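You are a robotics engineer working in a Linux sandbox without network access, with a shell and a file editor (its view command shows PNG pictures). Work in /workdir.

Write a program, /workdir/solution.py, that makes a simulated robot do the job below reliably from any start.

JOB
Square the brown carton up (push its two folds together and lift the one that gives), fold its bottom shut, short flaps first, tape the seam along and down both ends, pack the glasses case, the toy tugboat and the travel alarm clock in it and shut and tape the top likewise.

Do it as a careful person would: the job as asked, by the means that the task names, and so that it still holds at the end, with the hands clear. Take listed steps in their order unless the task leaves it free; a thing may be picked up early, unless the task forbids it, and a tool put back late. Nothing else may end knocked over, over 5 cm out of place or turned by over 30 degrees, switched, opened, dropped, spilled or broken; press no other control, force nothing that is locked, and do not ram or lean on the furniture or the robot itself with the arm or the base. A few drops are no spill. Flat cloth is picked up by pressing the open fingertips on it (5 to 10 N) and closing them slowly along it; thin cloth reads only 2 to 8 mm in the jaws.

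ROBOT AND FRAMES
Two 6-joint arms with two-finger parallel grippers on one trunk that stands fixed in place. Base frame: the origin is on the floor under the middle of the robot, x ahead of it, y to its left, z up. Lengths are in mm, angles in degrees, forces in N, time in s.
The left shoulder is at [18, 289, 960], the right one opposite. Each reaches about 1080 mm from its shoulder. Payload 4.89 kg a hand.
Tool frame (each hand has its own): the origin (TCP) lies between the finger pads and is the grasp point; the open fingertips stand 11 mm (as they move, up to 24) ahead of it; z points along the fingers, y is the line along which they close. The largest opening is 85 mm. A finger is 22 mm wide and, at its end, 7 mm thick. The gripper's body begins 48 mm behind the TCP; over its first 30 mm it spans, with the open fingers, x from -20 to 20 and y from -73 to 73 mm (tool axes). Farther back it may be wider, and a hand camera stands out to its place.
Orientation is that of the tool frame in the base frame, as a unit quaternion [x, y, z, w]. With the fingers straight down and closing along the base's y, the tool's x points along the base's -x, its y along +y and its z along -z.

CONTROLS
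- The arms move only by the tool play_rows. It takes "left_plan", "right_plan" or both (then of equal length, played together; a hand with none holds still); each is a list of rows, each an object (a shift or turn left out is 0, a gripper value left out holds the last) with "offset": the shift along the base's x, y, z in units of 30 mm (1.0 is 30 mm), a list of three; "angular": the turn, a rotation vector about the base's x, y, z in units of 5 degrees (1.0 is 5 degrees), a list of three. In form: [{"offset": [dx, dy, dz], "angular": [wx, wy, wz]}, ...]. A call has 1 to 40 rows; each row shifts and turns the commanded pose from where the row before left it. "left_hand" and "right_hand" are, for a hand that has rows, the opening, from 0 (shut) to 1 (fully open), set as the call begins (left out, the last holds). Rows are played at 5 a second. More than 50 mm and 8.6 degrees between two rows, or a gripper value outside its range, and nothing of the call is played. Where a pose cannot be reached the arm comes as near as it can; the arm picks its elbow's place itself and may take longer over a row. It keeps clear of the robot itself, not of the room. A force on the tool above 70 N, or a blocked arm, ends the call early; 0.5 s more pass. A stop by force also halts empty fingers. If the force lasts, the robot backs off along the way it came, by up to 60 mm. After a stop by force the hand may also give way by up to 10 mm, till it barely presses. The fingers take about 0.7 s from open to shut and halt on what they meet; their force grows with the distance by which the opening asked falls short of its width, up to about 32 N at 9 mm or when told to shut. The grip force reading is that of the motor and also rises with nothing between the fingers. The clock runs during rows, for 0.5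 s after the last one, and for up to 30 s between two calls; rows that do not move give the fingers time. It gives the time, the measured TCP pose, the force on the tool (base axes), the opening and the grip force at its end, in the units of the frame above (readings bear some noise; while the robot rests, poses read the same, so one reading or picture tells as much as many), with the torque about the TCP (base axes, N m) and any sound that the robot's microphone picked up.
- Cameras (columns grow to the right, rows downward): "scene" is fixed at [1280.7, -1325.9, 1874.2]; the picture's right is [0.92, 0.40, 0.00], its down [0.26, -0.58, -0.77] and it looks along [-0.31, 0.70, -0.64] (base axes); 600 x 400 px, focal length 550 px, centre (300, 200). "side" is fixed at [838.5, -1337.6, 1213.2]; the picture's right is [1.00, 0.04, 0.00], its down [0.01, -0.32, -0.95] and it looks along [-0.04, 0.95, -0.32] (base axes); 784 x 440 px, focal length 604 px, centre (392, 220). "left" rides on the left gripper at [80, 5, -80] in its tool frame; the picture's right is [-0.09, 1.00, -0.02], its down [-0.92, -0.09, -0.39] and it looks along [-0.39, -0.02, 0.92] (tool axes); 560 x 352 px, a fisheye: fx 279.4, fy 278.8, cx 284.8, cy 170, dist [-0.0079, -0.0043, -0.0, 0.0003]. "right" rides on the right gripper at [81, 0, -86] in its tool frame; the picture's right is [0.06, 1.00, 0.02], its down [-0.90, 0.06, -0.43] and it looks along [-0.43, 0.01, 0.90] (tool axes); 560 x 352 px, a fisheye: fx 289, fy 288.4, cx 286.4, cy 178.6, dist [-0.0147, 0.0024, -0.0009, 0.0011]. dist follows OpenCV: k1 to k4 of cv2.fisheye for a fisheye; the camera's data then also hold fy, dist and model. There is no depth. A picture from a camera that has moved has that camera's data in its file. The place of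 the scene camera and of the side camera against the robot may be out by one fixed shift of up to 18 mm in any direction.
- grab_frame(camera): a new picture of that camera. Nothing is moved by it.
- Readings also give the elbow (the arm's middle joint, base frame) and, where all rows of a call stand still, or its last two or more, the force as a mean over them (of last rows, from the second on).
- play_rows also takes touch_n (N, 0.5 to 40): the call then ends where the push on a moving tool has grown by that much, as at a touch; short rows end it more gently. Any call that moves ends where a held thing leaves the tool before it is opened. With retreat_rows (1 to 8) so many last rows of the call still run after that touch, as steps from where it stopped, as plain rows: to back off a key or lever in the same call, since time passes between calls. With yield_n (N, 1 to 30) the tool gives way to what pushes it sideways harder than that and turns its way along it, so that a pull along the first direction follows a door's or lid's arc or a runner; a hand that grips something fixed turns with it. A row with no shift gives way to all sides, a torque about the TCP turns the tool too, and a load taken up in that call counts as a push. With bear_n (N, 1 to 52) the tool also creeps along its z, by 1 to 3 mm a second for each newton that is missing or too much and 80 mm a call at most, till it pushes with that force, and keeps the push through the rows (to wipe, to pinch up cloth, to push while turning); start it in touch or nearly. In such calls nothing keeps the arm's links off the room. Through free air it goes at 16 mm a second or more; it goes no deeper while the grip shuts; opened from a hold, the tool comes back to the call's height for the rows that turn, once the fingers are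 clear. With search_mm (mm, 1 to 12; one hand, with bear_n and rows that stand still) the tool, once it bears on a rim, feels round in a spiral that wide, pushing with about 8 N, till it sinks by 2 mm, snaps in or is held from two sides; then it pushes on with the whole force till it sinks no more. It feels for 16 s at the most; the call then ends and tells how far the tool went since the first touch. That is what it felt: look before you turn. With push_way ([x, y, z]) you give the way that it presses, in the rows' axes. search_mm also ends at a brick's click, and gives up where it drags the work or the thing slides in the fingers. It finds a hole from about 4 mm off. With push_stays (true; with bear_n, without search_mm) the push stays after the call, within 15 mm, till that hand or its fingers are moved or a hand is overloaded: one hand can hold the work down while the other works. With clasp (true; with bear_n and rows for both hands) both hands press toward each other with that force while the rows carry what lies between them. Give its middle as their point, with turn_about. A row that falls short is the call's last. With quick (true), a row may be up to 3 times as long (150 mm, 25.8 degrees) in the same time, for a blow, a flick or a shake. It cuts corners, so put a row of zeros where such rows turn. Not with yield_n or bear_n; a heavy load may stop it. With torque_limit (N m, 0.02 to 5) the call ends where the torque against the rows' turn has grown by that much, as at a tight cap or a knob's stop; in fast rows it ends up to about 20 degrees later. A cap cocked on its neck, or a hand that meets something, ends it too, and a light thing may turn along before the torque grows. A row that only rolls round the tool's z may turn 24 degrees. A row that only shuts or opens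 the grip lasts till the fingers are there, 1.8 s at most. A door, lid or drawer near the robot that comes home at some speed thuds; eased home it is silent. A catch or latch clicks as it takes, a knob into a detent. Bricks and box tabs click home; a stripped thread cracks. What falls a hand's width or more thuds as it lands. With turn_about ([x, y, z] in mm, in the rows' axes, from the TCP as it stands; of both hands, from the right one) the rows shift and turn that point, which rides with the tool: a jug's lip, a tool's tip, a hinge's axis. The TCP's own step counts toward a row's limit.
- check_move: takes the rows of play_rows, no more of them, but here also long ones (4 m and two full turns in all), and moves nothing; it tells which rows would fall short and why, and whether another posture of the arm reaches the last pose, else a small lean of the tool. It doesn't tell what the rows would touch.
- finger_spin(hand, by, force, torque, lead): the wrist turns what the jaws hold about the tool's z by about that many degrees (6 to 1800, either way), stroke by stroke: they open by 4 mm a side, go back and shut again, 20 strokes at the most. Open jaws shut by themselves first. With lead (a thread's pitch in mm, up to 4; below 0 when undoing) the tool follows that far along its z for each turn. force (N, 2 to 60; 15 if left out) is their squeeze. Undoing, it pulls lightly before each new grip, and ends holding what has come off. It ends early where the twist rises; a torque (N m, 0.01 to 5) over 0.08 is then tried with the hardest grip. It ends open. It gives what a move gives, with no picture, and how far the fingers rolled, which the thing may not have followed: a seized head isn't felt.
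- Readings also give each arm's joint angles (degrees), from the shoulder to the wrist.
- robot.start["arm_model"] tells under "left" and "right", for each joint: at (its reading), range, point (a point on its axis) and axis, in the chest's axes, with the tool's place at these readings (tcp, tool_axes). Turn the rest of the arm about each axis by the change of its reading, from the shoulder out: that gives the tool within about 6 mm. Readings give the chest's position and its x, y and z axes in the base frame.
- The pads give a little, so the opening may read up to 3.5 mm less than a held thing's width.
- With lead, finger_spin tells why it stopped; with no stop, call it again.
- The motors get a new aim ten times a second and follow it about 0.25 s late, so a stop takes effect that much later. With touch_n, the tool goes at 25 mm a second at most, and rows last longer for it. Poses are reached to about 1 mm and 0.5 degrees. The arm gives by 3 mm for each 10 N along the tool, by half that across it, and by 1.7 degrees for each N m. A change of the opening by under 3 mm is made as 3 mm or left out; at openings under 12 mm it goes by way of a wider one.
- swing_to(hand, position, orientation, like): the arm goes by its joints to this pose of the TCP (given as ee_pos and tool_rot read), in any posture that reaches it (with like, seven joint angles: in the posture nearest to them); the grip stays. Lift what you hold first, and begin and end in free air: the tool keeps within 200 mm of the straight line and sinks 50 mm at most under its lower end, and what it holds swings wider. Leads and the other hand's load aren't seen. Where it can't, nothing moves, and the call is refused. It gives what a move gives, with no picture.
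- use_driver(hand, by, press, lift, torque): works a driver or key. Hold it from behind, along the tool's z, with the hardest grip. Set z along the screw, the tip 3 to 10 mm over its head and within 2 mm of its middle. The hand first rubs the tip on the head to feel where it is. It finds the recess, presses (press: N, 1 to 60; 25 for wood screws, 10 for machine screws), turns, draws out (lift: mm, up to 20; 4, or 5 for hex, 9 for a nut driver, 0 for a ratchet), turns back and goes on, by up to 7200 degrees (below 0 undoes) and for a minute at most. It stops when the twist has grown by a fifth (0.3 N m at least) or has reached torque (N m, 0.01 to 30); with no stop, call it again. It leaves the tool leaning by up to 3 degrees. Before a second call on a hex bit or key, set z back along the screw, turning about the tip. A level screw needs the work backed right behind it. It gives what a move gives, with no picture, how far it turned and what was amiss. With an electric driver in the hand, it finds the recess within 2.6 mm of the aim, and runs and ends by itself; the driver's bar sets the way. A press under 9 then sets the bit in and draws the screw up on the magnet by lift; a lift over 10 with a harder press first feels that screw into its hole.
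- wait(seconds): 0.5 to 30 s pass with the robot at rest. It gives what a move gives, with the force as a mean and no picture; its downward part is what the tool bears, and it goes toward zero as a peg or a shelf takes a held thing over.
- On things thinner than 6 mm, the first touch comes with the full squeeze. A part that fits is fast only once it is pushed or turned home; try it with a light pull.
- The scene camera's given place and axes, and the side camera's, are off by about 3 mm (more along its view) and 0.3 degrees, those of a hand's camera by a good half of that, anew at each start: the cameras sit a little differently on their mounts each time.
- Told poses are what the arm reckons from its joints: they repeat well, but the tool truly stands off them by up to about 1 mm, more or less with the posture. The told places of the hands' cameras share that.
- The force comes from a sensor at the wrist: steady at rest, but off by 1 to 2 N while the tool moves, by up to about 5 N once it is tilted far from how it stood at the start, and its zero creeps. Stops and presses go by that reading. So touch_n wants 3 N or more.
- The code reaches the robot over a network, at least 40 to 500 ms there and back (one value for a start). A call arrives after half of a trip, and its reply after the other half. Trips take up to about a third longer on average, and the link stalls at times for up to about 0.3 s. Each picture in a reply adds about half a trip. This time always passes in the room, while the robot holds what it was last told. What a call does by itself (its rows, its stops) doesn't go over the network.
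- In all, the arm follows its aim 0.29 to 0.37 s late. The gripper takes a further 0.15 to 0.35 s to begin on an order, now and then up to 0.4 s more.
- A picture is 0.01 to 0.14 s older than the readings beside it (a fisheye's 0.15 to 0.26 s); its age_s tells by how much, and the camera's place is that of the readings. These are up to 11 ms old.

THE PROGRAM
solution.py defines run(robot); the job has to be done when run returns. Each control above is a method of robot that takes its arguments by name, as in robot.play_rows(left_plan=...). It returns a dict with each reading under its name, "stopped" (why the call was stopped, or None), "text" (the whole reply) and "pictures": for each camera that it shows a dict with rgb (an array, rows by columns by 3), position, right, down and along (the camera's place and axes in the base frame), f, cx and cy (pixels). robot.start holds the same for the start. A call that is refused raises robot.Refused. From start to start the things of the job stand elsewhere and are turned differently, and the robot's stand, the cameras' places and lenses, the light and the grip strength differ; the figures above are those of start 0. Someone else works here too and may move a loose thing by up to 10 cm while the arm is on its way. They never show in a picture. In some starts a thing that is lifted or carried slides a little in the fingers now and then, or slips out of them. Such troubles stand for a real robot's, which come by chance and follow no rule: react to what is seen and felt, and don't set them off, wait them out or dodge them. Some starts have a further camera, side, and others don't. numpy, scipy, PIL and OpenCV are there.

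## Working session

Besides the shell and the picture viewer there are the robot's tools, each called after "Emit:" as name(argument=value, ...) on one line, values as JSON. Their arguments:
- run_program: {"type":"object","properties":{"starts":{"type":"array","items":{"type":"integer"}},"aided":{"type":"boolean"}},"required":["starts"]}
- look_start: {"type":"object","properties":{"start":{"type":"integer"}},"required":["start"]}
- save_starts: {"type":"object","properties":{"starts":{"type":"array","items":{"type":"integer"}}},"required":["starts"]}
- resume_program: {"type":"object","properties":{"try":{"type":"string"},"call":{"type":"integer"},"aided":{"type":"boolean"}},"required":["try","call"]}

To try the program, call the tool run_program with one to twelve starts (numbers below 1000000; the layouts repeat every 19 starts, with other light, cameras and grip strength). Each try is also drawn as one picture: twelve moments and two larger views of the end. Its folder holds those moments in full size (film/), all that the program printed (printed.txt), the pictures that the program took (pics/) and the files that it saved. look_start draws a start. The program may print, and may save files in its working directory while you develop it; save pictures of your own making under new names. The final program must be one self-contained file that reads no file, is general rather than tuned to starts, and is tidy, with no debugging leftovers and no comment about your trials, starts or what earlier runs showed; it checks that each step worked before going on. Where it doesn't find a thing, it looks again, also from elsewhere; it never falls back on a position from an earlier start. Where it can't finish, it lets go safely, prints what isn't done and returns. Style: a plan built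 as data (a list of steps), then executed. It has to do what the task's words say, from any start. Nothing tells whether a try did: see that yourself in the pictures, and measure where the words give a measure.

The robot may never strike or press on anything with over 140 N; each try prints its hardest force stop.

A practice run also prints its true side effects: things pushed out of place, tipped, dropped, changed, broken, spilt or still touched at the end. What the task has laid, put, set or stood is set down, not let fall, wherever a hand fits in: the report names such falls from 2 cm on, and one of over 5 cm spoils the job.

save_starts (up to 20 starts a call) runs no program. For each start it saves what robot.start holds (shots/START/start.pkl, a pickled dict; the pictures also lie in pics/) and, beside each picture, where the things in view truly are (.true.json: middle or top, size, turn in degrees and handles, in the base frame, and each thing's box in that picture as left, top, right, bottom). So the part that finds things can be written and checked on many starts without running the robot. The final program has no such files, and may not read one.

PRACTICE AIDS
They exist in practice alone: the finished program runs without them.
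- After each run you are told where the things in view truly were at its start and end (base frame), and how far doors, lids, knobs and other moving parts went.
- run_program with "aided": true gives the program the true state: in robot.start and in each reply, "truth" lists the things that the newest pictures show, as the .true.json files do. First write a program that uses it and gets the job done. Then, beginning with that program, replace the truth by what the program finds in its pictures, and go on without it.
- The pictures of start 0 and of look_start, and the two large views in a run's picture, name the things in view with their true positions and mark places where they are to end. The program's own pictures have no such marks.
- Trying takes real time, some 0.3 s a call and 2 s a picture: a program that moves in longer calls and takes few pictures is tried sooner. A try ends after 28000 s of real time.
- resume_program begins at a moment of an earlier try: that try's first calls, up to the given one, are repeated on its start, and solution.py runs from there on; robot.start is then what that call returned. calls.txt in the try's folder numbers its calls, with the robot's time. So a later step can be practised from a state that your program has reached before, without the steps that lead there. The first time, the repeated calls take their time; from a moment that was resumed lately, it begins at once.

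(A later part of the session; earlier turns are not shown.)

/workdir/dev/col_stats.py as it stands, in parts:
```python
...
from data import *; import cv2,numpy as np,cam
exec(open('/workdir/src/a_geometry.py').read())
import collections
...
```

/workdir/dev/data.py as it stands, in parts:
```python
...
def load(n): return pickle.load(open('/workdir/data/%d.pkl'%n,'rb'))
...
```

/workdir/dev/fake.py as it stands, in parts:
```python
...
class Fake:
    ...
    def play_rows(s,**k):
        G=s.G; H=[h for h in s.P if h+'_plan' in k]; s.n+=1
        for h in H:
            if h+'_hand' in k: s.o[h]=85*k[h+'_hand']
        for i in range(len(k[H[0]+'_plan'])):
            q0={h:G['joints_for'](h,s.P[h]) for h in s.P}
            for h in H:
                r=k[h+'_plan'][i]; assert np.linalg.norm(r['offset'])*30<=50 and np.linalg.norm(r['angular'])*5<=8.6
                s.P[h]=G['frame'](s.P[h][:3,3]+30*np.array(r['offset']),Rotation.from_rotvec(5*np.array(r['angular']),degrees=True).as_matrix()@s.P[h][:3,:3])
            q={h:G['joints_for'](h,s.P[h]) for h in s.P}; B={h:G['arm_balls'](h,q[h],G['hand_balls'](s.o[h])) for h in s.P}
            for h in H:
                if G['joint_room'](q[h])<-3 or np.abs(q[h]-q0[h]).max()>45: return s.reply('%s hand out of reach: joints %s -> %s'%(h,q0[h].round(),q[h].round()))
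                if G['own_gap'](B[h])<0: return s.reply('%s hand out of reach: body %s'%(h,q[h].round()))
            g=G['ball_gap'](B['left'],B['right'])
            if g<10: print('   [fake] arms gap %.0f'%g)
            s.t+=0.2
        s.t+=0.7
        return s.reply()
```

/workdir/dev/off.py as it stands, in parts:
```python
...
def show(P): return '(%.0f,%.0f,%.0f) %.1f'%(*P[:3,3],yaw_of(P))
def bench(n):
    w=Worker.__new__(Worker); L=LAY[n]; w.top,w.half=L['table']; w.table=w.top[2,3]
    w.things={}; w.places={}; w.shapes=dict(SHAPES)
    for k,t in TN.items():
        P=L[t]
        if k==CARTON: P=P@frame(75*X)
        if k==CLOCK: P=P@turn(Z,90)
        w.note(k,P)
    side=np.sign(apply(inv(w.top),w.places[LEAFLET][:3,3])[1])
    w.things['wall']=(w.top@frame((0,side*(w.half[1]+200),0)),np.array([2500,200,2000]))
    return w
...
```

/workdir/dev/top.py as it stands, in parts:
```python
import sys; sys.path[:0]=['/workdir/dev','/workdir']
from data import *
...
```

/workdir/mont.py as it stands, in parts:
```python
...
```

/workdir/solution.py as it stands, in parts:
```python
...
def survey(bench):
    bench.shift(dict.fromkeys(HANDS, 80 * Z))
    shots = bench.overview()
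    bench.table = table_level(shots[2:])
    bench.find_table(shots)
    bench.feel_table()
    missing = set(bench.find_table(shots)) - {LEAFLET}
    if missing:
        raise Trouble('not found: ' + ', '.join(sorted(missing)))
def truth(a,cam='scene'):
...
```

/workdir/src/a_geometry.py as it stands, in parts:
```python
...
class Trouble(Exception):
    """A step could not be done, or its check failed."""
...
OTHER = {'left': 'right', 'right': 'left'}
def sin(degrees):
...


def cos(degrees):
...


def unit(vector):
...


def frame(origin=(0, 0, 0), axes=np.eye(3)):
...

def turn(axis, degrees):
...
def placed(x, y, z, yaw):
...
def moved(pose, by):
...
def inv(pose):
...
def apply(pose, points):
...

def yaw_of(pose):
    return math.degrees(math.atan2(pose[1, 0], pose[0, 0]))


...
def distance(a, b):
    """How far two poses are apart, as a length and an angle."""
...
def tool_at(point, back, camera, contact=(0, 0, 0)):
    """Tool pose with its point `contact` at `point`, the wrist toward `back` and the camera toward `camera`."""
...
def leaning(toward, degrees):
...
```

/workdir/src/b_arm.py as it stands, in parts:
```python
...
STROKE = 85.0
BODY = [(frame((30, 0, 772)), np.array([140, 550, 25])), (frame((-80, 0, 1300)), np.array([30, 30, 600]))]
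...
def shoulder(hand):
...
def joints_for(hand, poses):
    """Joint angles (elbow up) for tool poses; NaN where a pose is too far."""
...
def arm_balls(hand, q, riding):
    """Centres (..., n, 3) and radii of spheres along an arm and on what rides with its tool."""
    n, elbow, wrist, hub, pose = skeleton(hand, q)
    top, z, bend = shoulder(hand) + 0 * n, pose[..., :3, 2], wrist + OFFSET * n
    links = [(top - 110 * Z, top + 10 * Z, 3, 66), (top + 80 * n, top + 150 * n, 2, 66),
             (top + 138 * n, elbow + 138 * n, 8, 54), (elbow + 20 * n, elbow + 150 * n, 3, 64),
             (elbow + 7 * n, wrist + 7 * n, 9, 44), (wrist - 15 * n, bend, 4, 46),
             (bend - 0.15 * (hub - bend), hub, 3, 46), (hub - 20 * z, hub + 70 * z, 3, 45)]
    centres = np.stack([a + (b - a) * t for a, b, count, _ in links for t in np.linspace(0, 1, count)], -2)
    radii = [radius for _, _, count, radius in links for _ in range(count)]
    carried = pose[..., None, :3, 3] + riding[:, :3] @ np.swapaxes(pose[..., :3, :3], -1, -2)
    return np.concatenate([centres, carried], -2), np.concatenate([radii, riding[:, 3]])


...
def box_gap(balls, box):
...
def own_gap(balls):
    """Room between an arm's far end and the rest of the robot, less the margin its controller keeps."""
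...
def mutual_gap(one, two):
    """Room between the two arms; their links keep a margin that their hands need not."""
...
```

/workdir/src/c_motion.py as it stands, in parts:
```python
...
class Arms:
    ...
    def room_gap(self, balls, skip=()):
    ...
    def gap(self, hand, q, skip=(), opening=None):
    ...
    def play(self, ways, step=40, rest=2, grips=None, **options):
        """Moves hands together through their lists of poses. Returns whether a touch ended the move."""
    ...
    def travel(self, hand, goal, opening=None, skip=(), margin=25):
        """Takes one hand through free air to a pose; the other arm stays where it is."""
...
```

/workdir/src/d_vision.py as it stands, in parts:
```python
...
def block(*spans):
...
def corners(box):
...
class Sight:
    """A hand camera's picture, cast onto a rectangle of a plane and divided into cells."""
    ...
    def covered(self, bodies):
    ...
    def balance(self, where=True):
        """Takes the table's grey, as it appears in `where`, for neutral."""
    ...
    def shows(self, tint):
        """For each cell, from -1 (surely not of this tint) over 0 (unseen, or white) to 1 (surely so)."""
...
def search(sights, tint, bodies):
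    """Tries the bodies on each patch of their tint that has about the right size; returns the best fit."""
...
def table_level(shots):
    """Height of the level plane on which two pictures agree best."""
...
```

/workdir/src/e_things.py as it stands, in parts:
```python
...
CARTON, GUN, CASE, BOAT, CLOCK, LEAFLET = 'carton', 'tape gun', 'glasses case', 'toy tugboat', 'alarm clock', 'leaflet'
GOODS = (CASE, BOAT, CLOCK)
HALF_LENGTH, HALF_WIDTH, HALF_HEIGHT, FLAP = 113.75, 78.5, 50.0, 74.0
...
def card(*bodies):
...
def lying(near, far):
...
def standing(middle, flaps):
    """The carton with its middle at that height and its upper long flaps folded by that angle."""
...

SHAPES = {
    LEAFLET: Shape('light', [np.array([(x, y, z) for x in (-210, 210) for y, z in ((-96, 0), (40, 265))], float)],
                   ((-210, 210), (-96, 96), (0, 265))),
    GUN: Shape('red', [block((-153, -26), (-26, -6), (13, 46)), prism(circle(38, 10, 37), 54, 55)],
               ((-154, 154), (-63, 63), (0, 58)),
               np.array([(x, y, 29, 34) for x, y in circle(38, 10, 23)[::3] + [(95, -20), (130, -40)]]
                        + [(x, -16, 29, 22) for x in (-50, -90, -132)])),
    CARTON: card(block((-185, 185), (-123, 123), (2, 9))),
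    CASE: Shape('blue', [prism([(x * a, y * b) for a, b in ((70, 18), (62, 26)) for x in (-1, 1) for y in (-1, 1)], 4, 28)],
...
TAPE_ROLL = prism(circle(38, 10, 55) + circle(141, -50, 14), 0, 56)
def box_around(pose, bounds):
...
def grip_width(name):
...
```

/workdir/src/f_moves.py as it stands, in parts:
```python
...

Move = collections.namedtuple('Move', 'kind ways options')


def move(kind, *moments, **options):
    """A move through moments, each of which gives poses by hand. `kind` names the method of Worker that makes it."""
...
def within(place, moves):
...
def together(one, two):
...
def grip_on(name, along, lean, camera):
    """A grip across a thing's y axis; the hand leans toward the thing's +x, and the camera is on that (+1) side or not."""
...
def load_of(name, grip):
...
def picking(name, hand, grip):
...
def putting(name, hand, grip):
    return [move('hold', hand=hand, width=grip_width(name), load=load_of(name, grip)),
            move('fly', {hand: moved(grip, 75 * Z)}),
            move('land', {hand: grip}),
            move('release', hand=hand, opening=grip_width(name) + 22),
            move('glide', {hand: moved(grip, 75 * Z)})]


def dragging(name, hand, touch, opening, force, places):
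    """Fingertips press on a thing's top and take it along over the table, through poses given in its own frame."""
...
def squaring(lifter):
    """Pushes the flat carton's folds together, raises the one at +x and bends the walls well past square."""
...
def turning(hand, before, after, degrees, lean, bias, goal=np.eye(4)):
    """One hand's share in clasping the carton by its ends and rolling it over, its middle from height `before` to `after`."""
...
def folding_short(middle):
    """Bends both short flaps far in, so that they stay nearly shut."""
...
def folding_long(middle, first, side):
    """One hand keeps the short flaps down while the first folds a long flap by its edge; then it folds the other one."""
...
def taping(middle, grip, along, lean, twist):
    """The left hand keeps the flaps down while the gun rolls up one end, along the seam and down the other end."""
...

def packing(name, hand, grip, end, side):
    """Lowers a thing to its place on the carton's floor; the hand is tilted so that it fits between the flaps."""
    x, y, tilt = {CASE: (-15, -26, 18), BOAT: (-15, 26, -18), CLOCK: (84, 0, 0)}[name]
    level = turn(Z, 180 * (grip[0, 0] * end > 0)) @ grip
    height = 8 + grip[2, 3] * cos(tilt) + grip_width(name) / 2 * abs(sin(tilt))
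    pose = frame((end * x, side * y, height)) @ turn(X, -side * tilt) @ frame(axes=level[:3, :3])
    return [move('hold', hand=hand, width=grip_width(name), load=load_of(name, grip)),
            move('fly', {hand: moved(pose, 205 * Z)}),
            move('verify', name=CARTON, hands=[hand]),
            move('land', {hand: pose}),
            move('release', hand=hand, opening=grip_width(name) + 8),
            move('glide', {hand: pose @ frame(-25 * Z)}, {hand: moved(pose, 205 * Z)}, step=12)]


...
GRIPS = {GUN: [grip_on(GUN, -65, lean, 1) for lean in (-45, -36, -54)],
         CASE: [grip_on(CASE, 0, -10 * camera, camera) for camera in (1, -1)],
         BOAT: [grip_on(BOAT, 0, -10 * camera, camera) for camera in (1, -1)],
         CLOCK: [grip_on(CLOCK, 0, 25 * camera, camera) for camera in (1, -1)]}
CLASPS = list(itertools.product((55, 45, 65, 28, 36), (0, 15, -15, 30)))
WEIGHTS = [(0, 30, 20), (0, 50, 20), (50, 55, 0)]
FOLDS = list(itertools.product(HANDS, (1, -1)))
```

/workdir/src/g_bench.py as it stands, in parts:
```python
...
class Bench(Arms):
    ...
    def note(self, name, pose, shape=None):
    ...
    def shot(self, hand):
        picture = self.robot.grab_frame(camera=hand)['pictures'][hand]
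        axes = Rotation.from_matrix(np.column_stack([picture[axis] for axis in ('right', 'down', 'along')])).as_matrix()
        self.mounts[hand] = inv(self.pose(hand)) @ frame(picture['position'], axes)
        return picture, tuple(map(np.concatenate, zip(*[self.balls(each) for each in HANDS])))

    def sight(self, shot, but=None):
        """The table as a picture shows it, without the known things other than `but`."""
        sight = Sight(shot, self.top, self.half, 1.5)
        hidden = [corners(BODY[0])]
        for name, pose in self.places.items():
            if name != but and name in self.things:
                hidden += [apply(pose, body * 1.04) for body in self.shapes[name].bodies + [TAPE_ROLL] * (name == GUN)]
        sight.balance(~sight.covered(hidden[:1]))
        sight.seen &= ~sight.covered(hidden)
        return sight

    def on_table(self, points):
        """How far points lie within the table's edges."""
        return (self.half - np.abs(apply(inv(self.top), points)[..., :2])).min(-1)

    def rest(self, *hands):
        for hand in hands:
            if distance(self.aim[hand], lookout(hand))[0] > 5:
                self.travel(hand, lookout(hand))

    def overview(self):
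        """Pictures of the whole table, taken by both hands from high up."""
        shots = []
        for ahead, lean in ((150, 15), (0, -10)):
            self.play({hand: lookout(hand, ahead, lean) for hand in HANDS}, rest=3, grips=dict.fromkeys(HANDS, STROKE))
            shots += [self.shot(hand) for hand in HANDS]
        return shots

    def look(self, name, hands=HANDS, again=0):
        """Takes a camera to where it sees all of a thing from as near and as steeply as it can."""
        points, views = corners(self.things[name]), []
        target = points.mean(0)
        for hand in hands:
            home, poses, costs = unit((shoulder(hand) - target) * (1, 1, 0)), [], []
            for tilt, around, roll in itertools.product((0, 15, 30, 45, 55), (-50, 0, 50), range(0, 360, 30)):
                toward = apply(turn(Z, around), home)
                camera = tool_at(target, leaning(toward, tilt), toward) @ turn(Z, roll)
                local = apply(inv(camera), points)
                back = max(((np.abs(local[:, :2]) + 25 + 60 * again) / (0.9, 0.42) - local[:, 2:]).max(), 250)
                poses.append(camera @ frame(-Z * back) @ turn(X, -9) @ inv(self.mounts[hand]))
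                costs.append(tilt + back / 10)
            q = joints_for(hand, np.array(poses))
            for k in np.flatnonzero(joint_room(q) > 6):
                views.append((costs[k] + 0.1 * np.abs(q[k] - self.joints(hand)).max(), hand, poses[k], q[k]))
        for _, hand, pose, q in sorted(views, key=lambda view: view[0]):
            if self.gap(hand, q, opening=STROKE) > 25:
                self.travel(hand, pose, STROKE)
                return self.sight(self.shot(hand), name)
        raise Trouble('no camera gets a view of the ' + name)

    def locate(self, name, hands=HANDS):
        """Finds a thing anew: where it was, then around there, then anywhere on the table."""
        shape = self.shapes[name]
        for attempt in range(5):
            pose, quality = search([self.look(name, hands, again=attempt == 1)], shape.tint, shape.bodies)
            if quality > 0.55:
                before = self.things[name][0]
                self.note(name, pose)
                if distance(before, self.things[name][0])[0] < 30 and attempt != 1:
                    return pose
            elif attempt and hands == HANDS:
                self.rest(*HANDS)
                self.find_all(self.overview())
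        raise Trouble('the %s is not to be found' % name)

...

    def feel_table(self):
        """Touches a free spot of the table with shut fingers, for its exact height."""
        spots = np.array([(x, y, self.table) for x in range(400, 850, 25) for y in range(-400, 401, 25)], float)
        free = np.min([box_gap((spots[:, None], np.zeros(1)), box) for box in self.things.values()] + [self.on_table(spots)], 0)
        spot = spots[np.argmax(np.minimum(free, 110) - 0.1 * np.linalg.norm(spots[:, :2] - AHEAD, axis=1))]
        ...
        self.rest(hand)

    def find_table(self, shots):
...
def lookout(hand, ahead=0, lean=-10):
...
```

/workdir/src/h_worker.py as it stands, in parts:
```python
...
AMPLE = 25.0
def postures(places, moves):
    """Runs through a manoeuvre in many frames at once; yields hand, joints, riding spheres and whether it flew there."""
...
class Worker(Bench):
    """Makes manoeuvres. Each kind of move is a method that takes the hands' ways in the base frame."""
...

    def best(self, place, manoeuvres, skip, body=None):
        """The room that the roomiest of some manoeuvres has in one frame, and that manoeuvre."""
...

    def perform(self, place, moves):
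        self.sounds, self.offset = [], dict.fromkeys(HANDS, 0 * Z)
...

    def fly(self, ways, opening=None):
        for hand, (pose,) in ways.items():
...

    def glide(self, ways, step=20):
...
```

```bash
cd /workdir && python3 - <<'EOF'
p='/workdir/dev/off.py'; s=open(p).read()
s=s.replace("    w.things={}; w.places","    if w.half[0]<w.half[1]: w.top,w.half=w.top@turn(Z,90),w.half[::-1]\n    w.things={}; w.places")
s=s.replace("def bench(n):\n    w=Worker.__new__(Worker);","def bench(n,w=None):\n    w=w or Worker.__new__(Worker);")
open(p,'w').write(s)

p='/workdir/src/f_moves.py'; s=open(p).read()
a=s.index("def packing"); b=s.index("    return [move('hold', hand=hand, width=grip_width(name), load=load_of(name, grip)),\n            move('fly', {hand: moved(pose")
s=s[:a]+'''def packing(name, hand, grip):
    """Lowers a thing to its place on the carton's floor; the hand is tilted so that it fits between the flaps."""
    x, y, tilt = BERTHS[name]
    height = 8 + grip[2, 3] * cos(tilt) + grip_width(name) / 2 * abs(sin(tilt))
    pose = frame((x, y, height)) @ turn(X, tilt) @ turn(Z, 180 * (grip[0, 0] > 0)) @ frame(axes=grip[:3, :3])
'''+s[b:]
s=s.replace("Move = collections.namedtuple('Move', 'kind ways options')\n","Move = collections.namedtuple('Move', 'kind ways options')\nBERTHS = {CASE: (-15, -26, -18), BOAT: (-15, 26, 18), CLOCK: (84, 0, 0)}\n")
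s=s.replace("CLASPS = ","""CARRYING = {name: [grip_on(name, -60 * (name == GUN), lean, camera) for lean in (0, -25, 25, -50)[:3 + (name == GUN)]
                   for camera in (1, -1)] for name in GRIPS}
CLASPS = """)
open(p,'w').write(s)

p='/workdir/src/g_bench.py'; s=open(p).read()
a=s.index("    def locate("); b=s.index("    def feel_table")
s=s[:a]+'''    def recognise(self, name, sights):
        """Where the sights show a thing, and how well. The carton's ends are told apart by its label, or by memory."""
        shape = self.shapes[name]
        pose, quality = search(sights, shape.tint, shape.bodies)
        if name != CARTON or not quality:
            return pose, quality
        middle = frame(np.mean(shape.bounds, 1))
        ways = [pose, pose @ middle @ turn(Z, 180) @ inv(middle)]
        if shape is not FLAT:
            return min(ways, key=lambda way: distance(way, self.places[name])[1]), quality
        return max(ways, key=lambda way: sum(sight.shows('white')[sight.covered([apply(way, LABEL)])].clip(0).sum()
                                             for sight in sights)), quality

    def locate(self, name):
        """Finds a thing anew: where it was, then around there, then anywhere on the table."""
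        misses = 0
        for _ in range(6):
            pose, quality = self.recognise(name, [self.look(name, wide=misses % 2)])
            print('  locate', name, pose is not None and (pose[:3, 3].round(), round(yaw_of(pose), 1)), round(quality, 2))  # DEBUG
            if quality > 0.55:
                shift = distance(self.places[name], pose)[0]
                self.note(name, pose)
                if shift < 40:
                    return pose
            else:
                misses += 1
                if misses % 2 == 0:
                    self.rest(*HANDS)
                    self.find_all(self.overview())
        raise Trouble('the %s is not to be seen as it should be' % name)

    def find_all(self, shots):
        """Looks for every thing in the pictures; returns the names of those it did not find."""
        found = []
        for name in self.shapes:
            pose, quality = self.recognise(name, [self.sight(shot, found) for shot in shots])
            if quality > 0.35:
                self.note(name, pose)
                found.append(name)
        return [name for name in self.shapes if name not in found]

'''+s[b:]
a=s.index("    def sight("); b=s.index("    def on_table")
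s=s[:a]+'''    def sight(self, shot, without):
        """The table as a picture shows it, without some of the known things."""
        sight = Sight(shot, self.top, self.half, 1.5)
        sight.seen &= ~sight.covered([corners(BODY[0])])
        sight.seen &= ~sight.covered([apply(self.places[name], body * 1.04) for name in without
                                      for body in self.shapes[name].bodies + [TAPE_ROLL] * (name == GUN)])
        return sight.balance()

    def others(self, name):
        return [other for other in self.places if other != name and other in self.things]

'''+s[b:]
s=s.replace("def look(self, name, hands=HANDS, again=0):","def look(self, name, wide=False):").replace("60 * again","60 * wide")
s=s.replace("        for hand in hands:\n            home,","        for hand in HANDS:\n            home,")
s=s.replace("self.sight(self.shot(hand), name)","self.sight(self.shot(hand), self.others(name))")
s=s.replace("""            if self.gap(hand, q, opening=STROKE) > 25:
                self.travel(hand, pose, STROKE)
""","""            balls = self.balls(hand, q, STROKE)
            if min(own_gap(balls), self.room_gap(balls)) > 25:
                if box_gap(self.balls(OTHER[hand]), self.things[name]) < 150:
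                    self.rest(OTHER[hand])
                self.reach(hand, pose, STROKE)
""")
s=s.replace('''    def overview(self):''','''    def reach(self, hand, pose, opening=None):
        """Takes a hand to a pose, after the other arm has made way if need be."""
        if mutual_gap(self.balls(hand, joints_for(hand, pose)), self.balls(OTHER[hand])) < 60:
            self.rest(OTHER[hand])
        self.travel(hand, pose, opening)

    def overview(self):''')
open(p,'w').write(s)

p='/workdir/src/e_things.py'; s=open(p).read()
s=s.replace("SHAPES = {","FLAT = card(block((-185, 185), (-123, 123), (2, 9)))\nLABEL = block((25, 125), (-30, 30), [8])\nSHAPES = {").replace("CARTON: card(block((-185, 185), (-123, 123), (2, 9))),","CARTON: FLAT,")
open(p,'w').write(s)

p='/workdir/src/h_worker.py'; s=open(p).read()
a=s.index("    def best("); b=s.index("    def fly(")
s=s[:a]+'''    def best(self, place, variants, skip, body=None):
        """The variant of a manoeuvre that has most room in one frame."""
        rooms = [self.room(place[None], moves, skip, body)[0] for moves in variants]
        print('  best', np.argmax(rooms), round(max(rooms)))  # DEBUG
        if max(rooms) < 0:
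            raise Trouble('the arms have no room for this')
        return variants[int(np.argmax(rooms))]

    def perform(self, place, moves):
        moves = within(place, moves)
        hand, (pose,) = next(item for each in moves for item in each.ways.items())
        self.make_way(hand, pose)
        self.sounds, self.offset = [], dict.fromkeys(HANDS, 0 * Z)
        for kind, ways, options in moves:
            if kind == 'fly':
                self.offset.update(dict.fromkeys(ways, 0 * Z))
            getattr(self, kind)({hand: [moved(pose, self.offset[hand]) for pose in way] for hand, way in ways.items()}, **options)
            trace(self, place, kind, ways)  # DEBUG

'''+s[b:]
open(p,'w').write(s)
p='/workdir/src/g_bench.py'; s=open(p).read()
s=s.replace('''    def reach(self, hand, pose, opening=None):
        """Takes a hand to a pose, after the other arm has made way if need be."""
''','''    def make_way(self, hand, pose):
        """Takes the other arm aside if it is near to where a hand is to go."""
''').replace("""            self.rest(OTHER[hand])
        self.travel(hand, pose, opening)
""","""            self.rest(OTHER[hand])
""").replace("                self.reach(hand, pose, STROKE)\n","                self.make_way(hand, pose)\n                self.travel(hand, pose, STROKE)\n")
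open(p,'w').write(s)
EOF
cat > src/i_steps.py <<'EOF'


# ---------------------------------------------------------------- laying out the work

LOOSE = (CARTON,) + GOODS
LYING, UPENDED, UPRIGHT = 77.0, HALF_HEIGHT + FLAP, HALF_HEIGHT
AREA = 75.0


def squared_at(flat):
    """The frame of the squared carton, with its x toward the right hand, and the roll that brings its bottom up."""
    reverse = lifter_at(flat) == 'left'
    return flat @ placed(-75, 0, 0, 180 * reverse), 90 if reverse else -90


def lifter_at(flat):
    return 'right' if flat[1, 0] < 0 else 'left'


def ground(place, moves, shape):
    """The part of the table that a manoeuvre on the carton needs for itself, as a box."""
    points = [block(*shape.bounds)]
    for _, moment in postures(place[None], moves):
        for hand, posture in moment.items():
            (centres,), radii = arm_balls(hand, *posture)
            local = apply(inv(place), centres)
            low = local[:, 2] - radii < AREA
            points += [local[low] + side * radii[low, None] for side in (-1, 1)]
    return box_around(place, card(*points).bounds)


class Planner(Worker):
    """Chooses where on the table the work is done, and brings the things to where the arms can handle them."""

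    def __init__(self, robot):
        super().__init__(robot)
        self.work_spot = self.flat_spot = None
        self.reserved = []

    def spots(self, bounds, pitch, yaws, margin):
        """Frames all over the table in which a thing lies well within its edges."""
        grid = apply(self.top, block(*[np.arange(-h, h, pitch) for h in self.half], [0]))
        grid = grid[np.linalg.norm(grid[:, :2], axis=1) < 1150]
        places = np.array([frame(point) for point in grid])[:, None] @ np.array([turn(Z, yaw) for yaw in yaws])
        places = places.reshape(-1, 4, 4)
        return places[self.on_table(spread(places, block(*bounds))).min(-1) > margin]

    def strain(self, places, needs, skip):
        """For each frame, how cramped the arms are by a list of needs, each met by any of its variants."""
        strain = np.zeros(len(places))
        for variants, body in needs:
            kept = np.isfinite(strain)
            room = np.max([self.room(places[kept], moves, skip, body) for moves in variants], 0)
            strain[kept] += np.where(room > 0, np.exp(-room / 8), np.inf)
        return strain

    def clearance(self, name, places, boxes):
        """How far a thing in each of these frames is from all the boxes."""
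        balls = self.shapes[name].balls
        return np.min([box_gap((spread(places, balls[:, :3]), balls[:, 3]), box) for box in boxes], 0)

    def choose_spots(self):
        tall = standing(UPENDED, 0)
        turns = [([turning(hand, *heights, -90, *clasp) for clasp in CLASPS], tall)
                 for hand in HANDS for heights in ((UPENDED, LYING), (LYING, UPRIGHT))]
        needs = [need for middle in (UPENDED, UPRIGHT) for need in (
            ([folding_short(middle)], standing(middle, 0)),
            ([taping(middle, grip, *weight) for grip in GRIPS[GUN] for weight in WEIGHTS], standing(middle, 90)),
            ([folding_long(middle, *fold) for fold in FOLDS], standing(middle, 0)))]
        packs = [([packing(name, hand, GRIPS[name][0]) for hand in HANDS], None) for name in GOODS]
        places = self.spots(tall.bounds, 20, range(-70, -15, 5), 45)
        places = places[np.linalg.norm(places[:, :2, 3] - (600, 0), axis=1) < 200]
        strain = self.strain(places, needs + turns + packs, LOOSE) + np.exp((100 - self.on_table(places[:, :3, 3])) / 30)
        if not np.isfinite(strain).any():
            raise Trouble('no spot of the table suits both arms')
        self.work_spot = places[np.argmin(strain)]
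        print('  work', self.work_spot[:3, 3].round(), round(yaw_of(self.work_spot)), round(strain.min(), 2))  # DEBUG
        self.reserved = [ground(self.work_spot, self.best(self.work_spot, variants, LOOSE, body), lying(UPENDED, UPENDED))
                         for variants, body in needs + turns]
        self.choose_flat_spot()

    def choose_flat_spot(self):
        """Finds a spot for squaring the carton to which it can be slid, and reserves that and the way there."""
        start, places = self.places[CARTON], self.spots(FLAT.bounds, 30, range(-180, 180, 10), -20)
        places = places[np.linalg.norm(places[:, :2, 3] - self.work_spot[:2, 3], axis=1) < 250]
        cost = np.array([distance(start, place)[1] / 300 + distance(squared_at(place)[0], self.work_spot)[0] / 600 for place in places])
        for hand in HANDS:
            own = np.array([lifter_at(place) == hand for place in places])
            cost[own] += self.strain(places[own], [([squaring(hand)], None)], LOOSE)
        fixed = [box for name, box in self.things.items() if name not in LOOSE]
        for k in np.argsort(cost)[:np.isfinite(cost).sum()]:
            way = self.slideway(start, places[k], fixed)
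            try:
                self.clasp_for(squared_at(places[k])[0], LYING, UPENDED, squared_at(places[k])[1], LOOSE, 10)
                self.slide_for(way, LOOSE)
            except Trouble:
                continue
            self.flat_spot = places[k]
            print('  flat', self.flat_spot[:3, 3].round(), round(yaw_of(self.flat_spot)), round(cost[k], 2))  # DEBUG
            self.reserved += [ground(places[k], squaring(lifter_at(places[k])), FLAT)]
            self.reserved += [box_around(place, FLAT.bounds) for place in way[1:]]
            return
        raise Trouble('the carton cannot be brought to where both arms reach it')

    def slideway(self, start, goal, boxes):
        """Poses through which the flat carton slides from start to goal past the boxes, or None."""
        share = np.linspace(0, 1, 11)
        for late in (1, 2, 4):
            way = np.array([frame((goal - start)[:3, 3] * (1 - (1 - t) ** late)) @ start @ turn(Z, yaw_of(inv(start) @ goal) * t ** late)
                            for t in share])
            clear = self.clearance(CARTON, way, boxes)
            if np.all(clear >= np.minimum(clear[0] - 4 + 40 * share, 15)):
                return list(way)
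        return None

    def slide_for(self, way, skip):
        if way is None:
            raise Trouble('something is in the way of the carton')
        touches = [placed(x, 0, 7, yaw) @ tool_at(0 * Z, leaning(X, lean), X, (11 * (lean > 0), 0, 11))
                   for lean in (0, 30) for x in (0, -80, 80) for yaw in range(0, 360, 90)]
        return self.best(way[0], [dragging(CARTON, hand, touch, STROKE, 7, [inv(way[0]) @ place for place in way[1:]])
                                  for touch in touches for hand in HANDS], skip)

    def clasp_for(self, place, before, after, degrees, skip, least=0):
        goal = inv(place) @ self.work_spot
        return together(*[self.best(place, [turning(hand, before, after, degrees, *clasp, goal) for clasp in CLASPS],
                                    skip, None, least) for hand in HANDS])

    def is_handy(self, name):
        """Whether a thing lies out of the way of the work, and so that it can be taken as its use requires."""
        place = self.places[name][None]
        return self.clearance(name, place, self.reserved)[0] > 5 and self.strain(place, [(takings(name), None)], [name])[0] < 0.5

    def park(self, name):
        """Carries a thing to a handy place. Returns False if no hand can do so from where it lies."""
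        start, places = self.places[name], self.spots(self.shapes[name].bounds, 30, range(0, 360, 30), 25)
        clear = np.minimum(self.clearance(name, places, self.reserved) - 12,
                           self.clearance(name, places, [box for other, box in self.things.items() if other != name]) - 25)
        places, clear = places[clear > 0], clear[clear > 0]
        cost = self.strain(places, [(takings(name), None)], [name]) + 0.5 * np.exp(-clear / 15)
        cost += [distance(start, place)[0] / 1000 + distance(start, place)[1] / 1000 for place in places]
        places, cost, options = places[np.argsort(cost)[:400]], np.sort(cost)[:400], []
        for hand, grip in itertools.product(HANDS, CARRYING[name]):
            room = self.room(start[None], picking(name, hand, grip), [name])[0]
            if room > 0:
                total = cost + 2 * np.exp(-room / 8) + self.strain(places, [([putting(name, hand, grip)], None)], [name])
                options += [(total.min(), hand, grip, places[np.argmin(total)])] * int(np.isfinite(total).any())
        if not options:
            return False
        _, hand, grip, place = min(options, key=lambda option: option[0])
        print('  park', name, hand, place[:3, 3].round(), round(yaw_of(place)), round(_, 2))  # DEBUG
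        self.pick(name, hand, grip)
        self.put(name, hand, grip, place)
        return True

    def pick(self, name, hand, grip):
        self.perform(self.places[name], picking(name, hand, grip))
        del self.things[name]

    def put(self, name, hand, grip, place):
        self.perform(place, putting(name, hand, grip))
        self.note(name, place)

    def draw_gun(self):
        """Presses a fingertip on the gun, on its handle if that can be reached, and draws it nearer."""
        place = self.places[GUN]
        hand = min(HANDS, key=lambda each: np.linalg.norm(shoulder(each) - place[:3, 3]))
        home = unit(apply(inv(place), shoulder(hand)) * (1, 1, 0))
        boxes = [box for name, box in self.things.items() if name != GUN]
        for point in ((-138, -16, 47), (38, 10, 58), (38, 10, 55) + 26 * home, (38, 10, 55) + 38 * home):
            pulls = [frame(length * apply(turn(Z, yaw), home)) for length in (130, 70) for yaw in sorted(range(-75, 76, 15), key=abs)]
            pulls = [pull for pull in pulls if self.on_table(apply(place @ pull, point)) > 60
                     and self.clearance(GUN, (place @ pull)[None], boxes)[0] > 20]
            touches = [tool_at(point, leaning(apply(turn(Z, yaw), home), lean), Z, (-9, 0, 22))
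                       for lean in range(36, 70, 4) for yaw in range(-30, 31, 10)]
            try:
                moves = self.best(place, [dragging(GUN, hand, touch, 0, 19, pulls[:1]) for touch in touches if pulls], [GUN])
            except Trouble:
                continue
            self.perform(place, moves)
            self.note(GUN, place @ pulls[0])
            return
        raise Trouble('the tape gun lies out of reach')


def takings(name):
    return [picking(name, hand, grip) for hand in (['right'] if name == GUN else HANDS) for grip in GRIPS[name]]


# ---------------------------------------------------------------- the steps of the job

class Packer(Planner):

    def survey(self):
        self.shift(dict.fromkeys(HANDS, 80 * Z))
        shots = self.overview()
        self.table = table_level(shots[2:])
        self.find_table(shots)
        self.feel_table()
        missing = set(self.find_table(shots)) - {LEAFLET}
        if missing:
            raise Trouble('not found: ' + ', '.join(sorted(missing)))

    def clear_spots(self):
        for _ in range(3):
            for name in GOODS:
                if not self.is_handy(name):
                    self.locate(name)
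                    self.park(name)
        if not all(map(self.is_handy, GOODS)):
            raise Trouble('the things to be packed cannot be put aside')

    def slide_carton(self):
        for _ in range(4):
            place = self.locate(CARTON)
            length, angle = distance(place, self.flat_spot)
            if length < 15 and angle < 4:
                return
            way = self.slideway(place, self.flat_spot, [box for name, box in self.things.items() if name != CARTON])
            self.perform(place, self.slide_for(way, [CARTON]))
            self.note(CARTON, self.flat_spot)
        raise Trouble('the carton does not slide')

    def fetch_gun(self):
        for _ in range(7):
            self.locate(GUN)
            if self.is_handy(GUN):
                return
            if not self.park(GUN):
                self.draw_gun()
        raise Trouble('the tape gun does not come within reach')

    def square(self):
        flat = self.places[CARTON]
        self.perform(flat, self.best(flat, [squaring(lifter_at(flat))], [CARTON]))
        place, self.roll = squared_at(flat)
        self.note(CARTON, place, lying(UPENDED, UPENDED))
        self.locate(CARTON)

    def roll_over(self, before, after, shape):
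        place = self.places[CARTON]
        self.perform(place, self.clasp_for(place, before, after, self.roll if after == UPENDED else -90, [CARTON]))
        self.note(CARTON, self.work_spot, shape)
        self.locate(CARTON)

    def fold_short(self, middle):
        place = self.places[CARTON]
        self.perform(place, self.best(place, [folding_short(middle)], [CARTON]))

    def fold_long(self, middle):
        place = self.places[CARTON]
        self.perform(place, self.best(place, [folding_long(middle, *fold) for fold in FOLDS], [CARTON], standing(middle, 0)))
        self.note(CARTON, place, standing(middle, 45))
        self.locate(CARTON)

    def tape(self, middle):
        rest, place, shut = self.locate(GUN), self.places[CARTON], standing(middle, 90)

        def strain(grip):
            return (self.strain(rest[None], [([picking(GUN, 'right', grip)], None)], [GUN])
                    + self.strain(place[None], [([taping(middle, grip, *weight) for weight in WEIGHTS], shut)], [CARTON, GUN]))

        grip = min(GRIPS[GUN], key=strain)
        moves = self.best(place, [taping(middle, grip, *weight) for weight in WEIGHTS], [CARTON, GUN], shut)
        self.pick(GUN, 'right', grip)
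        self.perform(place, moves)
        self.note(CARTON, place, shut)
        self.put(GUN, 'right', grip, rest)
        self.locate(CARTON)

    def pack(self, name):
        rest, place = self.locate(name), self.places[CARTON]

        def strain(choice):
            return (self.strain(rest[None], [([picking(name, *choice)], None)], [name])
                    + self.strain(place[None], [([packing(name, *choice)], None)], [CARTON, name]))

        hand, grip = min(itertools.product(HANDS, GRIPS[name]), key=strain)
        self.pick(name, hand, grip)
        self.perform(place, packing(name, hand, grip))
        del self.shapes[name]
        self.locate(CARTON)


PLAN = [
    ('find the table and the things on it', Packer.survey),
    ('choose where to work', Packer.choose_spots),
    ('put aside what is in the way', Packer.clear_spots),
    ('slide the carton within reach of both hands', Packer.slide_carton),
    ('bring the tape gun within reach', Packer.fetch_gun),
    ('square the carton up', Packer.square),
    ('turn its bottom up', Packer.roll_over, LYING, UPENDED, standing(UPENDED, 0)),
    ('fold the short bottom flaps', Packer.fold_short, UPENDED),
    ('fold the long bottom flaps', Packer.fold_long, UPENDED),
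    ('tape the bottom', Packer.tape, UPENDED),
    ('lay the carton on its side', Packer.roll_over, UPENDED, LYING, lying(UPENDED, HALF_HEIGHT)),
    ('stand it on its bottom', Packer.roll_over, LYING, UPRIGHT, standing(UPRIGHT, 0)),
    ('pack the glasses case', Packer.pack, CASE),
    ('pack the toy tugboat', Packer.pack, BOAT),
    ('pack the alarm clock', Packer.pack, CLOCK),
    ('fold the short top flaps', Packer.fold_short, UPRIGHT),
    ('fold the long top flaps', Packer.fold_long, UPRIGHT),
    ('tape the top', Packer.tape, UPRIGHT),
    ('take the hands clear', Packer.rest, *HANDS)]
EOF
python3 - <<'EOF'
p='/workdir/src/a_geometry.py'; s=open(p).read()
s=s.replace('''def yaw_of''','''def spread(poses, points):
    """The points as each of many poses places them."""
    return poses[..., None, :3, 3] + points @ np.swapaxes(poses[..., :3, :3], -1, -2)


def yaw_of''')
open(p,'w').write(s)
p='/workdir/src/b_arm.py'; s=open(p).read()
s=s.replace("""    carried = pose[..., None, :3, 3] + riding[:, :3] @ np.swapaxes(pose[..., :3, :3], -1, -2)
    return np.concatenate([centres, carried], -2)""","""    return np.concatenate([centres, spread(pose, riding[:, :3])], -2)""")
open(p,'w').write(s)
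p='/workdir/src/e_things.py'; s=open(p).read()
s=s.replace("FLAT = card(block((-185, 185), (-123, 123), (2, 9)))","FLAT = card(block((-185, 185), (-123, 123), (2, 9)))._replace(balls=block(np.linspace(-185, 185, 13), np.linspace(-123, 123, 9), [5], [0]))")
open(p,'w').write(s)
p='/workdir/src/h_worker.py'; s=open(p).read()
a=s.index("    def best("); b=s.index("    def perform(")
s=s[:a]+'''    def best(self, place, variants, skip, body=None, least=0):
        """The first variant of a manoeuvre that has ample room in one frame, or else the one with most room."""
        chosen = None
        for moves in variants:
            room = self.room(place[None], moves, skip, body)[0] if least < AMPLE else least
            if room > least:
                chosen, least = moves, room
        if chosen is None:
            raise Trouble('the arms have no room for this')
        return chosen

'''+s[b:]
open(p,'w').write(s)
EOF
cat > dev/kine.py <<'EOF'
"""Kinematic run of the whole plan on a true layout (no pictures, no forces)."""
exec(open('/workdir/dev/off.py').read())
sys.path.insert(0,'/workdir/dev'); from fake import Fake
def trace(*a): pass
class K(Packer):
    def survey(s):
        bench(s.n,s)
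        for h in HANDS:
            p=s.robot.start['pictures'][h]; s.mounts[h]=inv(s.pose(h))@frame(p['position'],Rotation.from_matrix(np.column_stack([p[a] for a in('right','down','along')])).as_matrix())
        s.play({h:lookout(h) for h in HANDS})
    def shot(s,h): return None
    def sight(s,*a): return None
    def recognise(s,name,sights): return s.places[name],1
    def feel(s,ways,force,stiffness,step=10): s.glide(ways)
    def land(s,ways): s.glide(ways)
    def dwell(s,*a,**k): pass
    def hear(s,*a,**k): pass
    def verify(s,*a,**k): pass
    def take(s,_,hand,width,load): s.grip(hand,width); s.load[hand]=load
def px(p): return np.int32(np.stack([(750-p[...,1])*0.22,(1500-p[...,0])*0.22],-1))
def draw(w,first):
    im=np.full((300,390,3),255,'u1'); h=w.half
    def hull(pts): return cv2.convexHull(px(pts))
    cv2.fillConvexPoly(im,hull(apply(w.top,block((-h[0],h[0]),(-h[1],h[1]),[0]))),(215,215,215))
    for b in w.allres: cv2.fillConvexPoly(im,hull(corners(b)),(170,230,170))
    C={LEAFLET:(100,100,100),CARTON:(60,120,180),CASE:(200,60,0),BOAT:(0,0,200),CLOCK:(0,190,190),GUN:(0,100,255)}
    for n,c in C.items():
        for B in SHAPES[n].bodies:
            cv2.polylines(im,[hull(apply(first[n],B))],True,c)
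            cv2.fillConvexPoly(im,hull(apply(w.mid[n],B)),c)
    if w.work_spot is not None: cv2.polylines(im,[hull(apply(w.work_spot,standing(50,0).bodies[0]))],True,(0,0,0))
    cv2.putText(im,str(w.n),(3,16),0,0.6,(0,0,0),2); cv2.imwrite('/tmp/k%02d.png'%w.n,im)
import io,contextlib,os
for n in map(int,sys.argv[1:]):
    f=Fake(globals(),pickle.load(open('/workdir/shots/%d/start.pkl'%n,'rb'))); w=K(f); w.n=n; t=time.time(); out=io.StringIO(); res='ok'; w.allres=[]
    with contextlib.redirect_stdout(out):
        for i,(text,step,*a) in enumerate(PLAN):
            try: step=getattr(K,step.__name__); step(w,*a)
            except Trouble as e: res='FAIL %s: %s'%(text,e); break
            finally:
                if i==0: first=dict(w.places)
                if i==1: w.allres=list(w.reserved)+list(getattr(w,'path',[]))
                if i<=4: w.mid=dict(w.places)
    draw(w,first)
    L=[l.strip() for l in out.getvalue().split('\n') if l and 'locate' not in l and 'arms gap' not in l]
    print(n,res,'sim %.0f cpu %.0f'%(f.t,time.time()-t),'; '.join(L).replace('.  ',' ').replace('. ',' ') if os.environ.get('V') else '',flush=True)
EOF
cat > kine.sh <<'EOF'
#!/bin/bash
cd /workdir; A=(${@:-$(seq 0 18)}); echo ${A[@]} | tr ' ' '\n' | OMP_NUM_THREADS=1 OPENBLAS_NUM_THREADS=1 xargs -P2 -n1 python3 dev/kine.py 2>&1 | sort -n
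EOF
chmod +x kine.sh; V=1 ./kine.sh 0 4
```

```text
0 ok sim 896 cpu 28 work [586 -33 717.] -40 1.2; flat [642 -91 717.] -50 0.07; park glasses case left [669 269 717.] 90 0.31; park alarm clock left [797 267 717.] 0 0.65
4 FAIL bring the tape gun within reach: the tape gun lies out of reach sim 63 cpu 18 work [ 474 -123 716.] -55 2.05; flat [ 553 -106 716.] -100 0.28; park glasses case left [910 216 716.] -60 1.33
```

```bash
cd /workdir && python3 - <<'EOF'
p='/workdir/src/i_steps.py'; s=open(p).read()
s=s.replace("        self.reserved = []\n","        self.reserved, self.lane = [], []\n")
s=s.replace("self.reserved += [box_around(place, FLAT.bounds) for place in way[1:]]","self.lane = [box_around(place, FLAT.bounds) for place in way[1:]]")
s=s.replace("place, self.reserved)","place, self.reserved + self.lane)").replace("places, self.reserved)","places, self.reserved + self.lane)")
s=s.replace("""            if length < 15 and angle < 4:
""","""            if length < 15 and angle < 4:
                self.lane = []
""")
open(p,'w').write(s)
EOF
sed -i "s/getattr(w,'path',\[\])/w.lane/" dev/kine.py
./kine.sh; python3 mont.py /tmp/a.png 4 1 /tmp/k??.png
```

```text
                                        ~~~~^^^^^^
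                 ~~~~~~~~~^^
           ~~~~~~~~~^^^^^
    if not self.park(GUN):
    options += [(total.min(), hand, grip, places[np.argmin(total)])] * int(np.isfinite(total).any())
    return umr_minimum(a, axis, None, out, keepdims, initial, where)
    try: step=getattr(K,step.__name__); step(w,*a)
  File "/workdir/dev/kine.py", line 38, in <module>
  File "/workdir/src/i_steps.py", line 147, in park
  File "/workdir/src/i_steps.py", line 230, in fetch_gun
0 ok sim 896 cpu 29 
Traceback (most recent call last):
ValueError: zero-size array to reduction operation minimum which has no identity
1 ok sim 937 cpu 21 
2 ok sim 899 cpu 35 
3 ok sim 1014 cpu 22 
4 FAIL bring the tape gun within reach: the tape gun lies out of reach sim 63 cpu 17 
5 FAIL slide the carton within reach of both hands: something is in the way of the carton sim 74 cpu 26 
6 ok sim 958 cpu 27 
7 FAIL bring the tape gun within reach: the tape gun lies out of reach sim 134 cpu 15 
8 ok sim 944 cpu 16 
9 ok sim 954 cpu 31 
10 ok sim 934 cpu 23 
11 FAIL put aside what is in the way: the things to be packed cannot be put aside sim 56 cpu 9 
12 ok sim 896 cpu 25 
14 ok sim 910 cpu 20 
15 FAIL put aside what is in the way: the things to be packed cannot be put aside sim 206 cpu 8 
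16 ok sim 1014 cpu 20 
17 ok sim 904 cpu 20 
18 ok sim 973 cpu 20 
```

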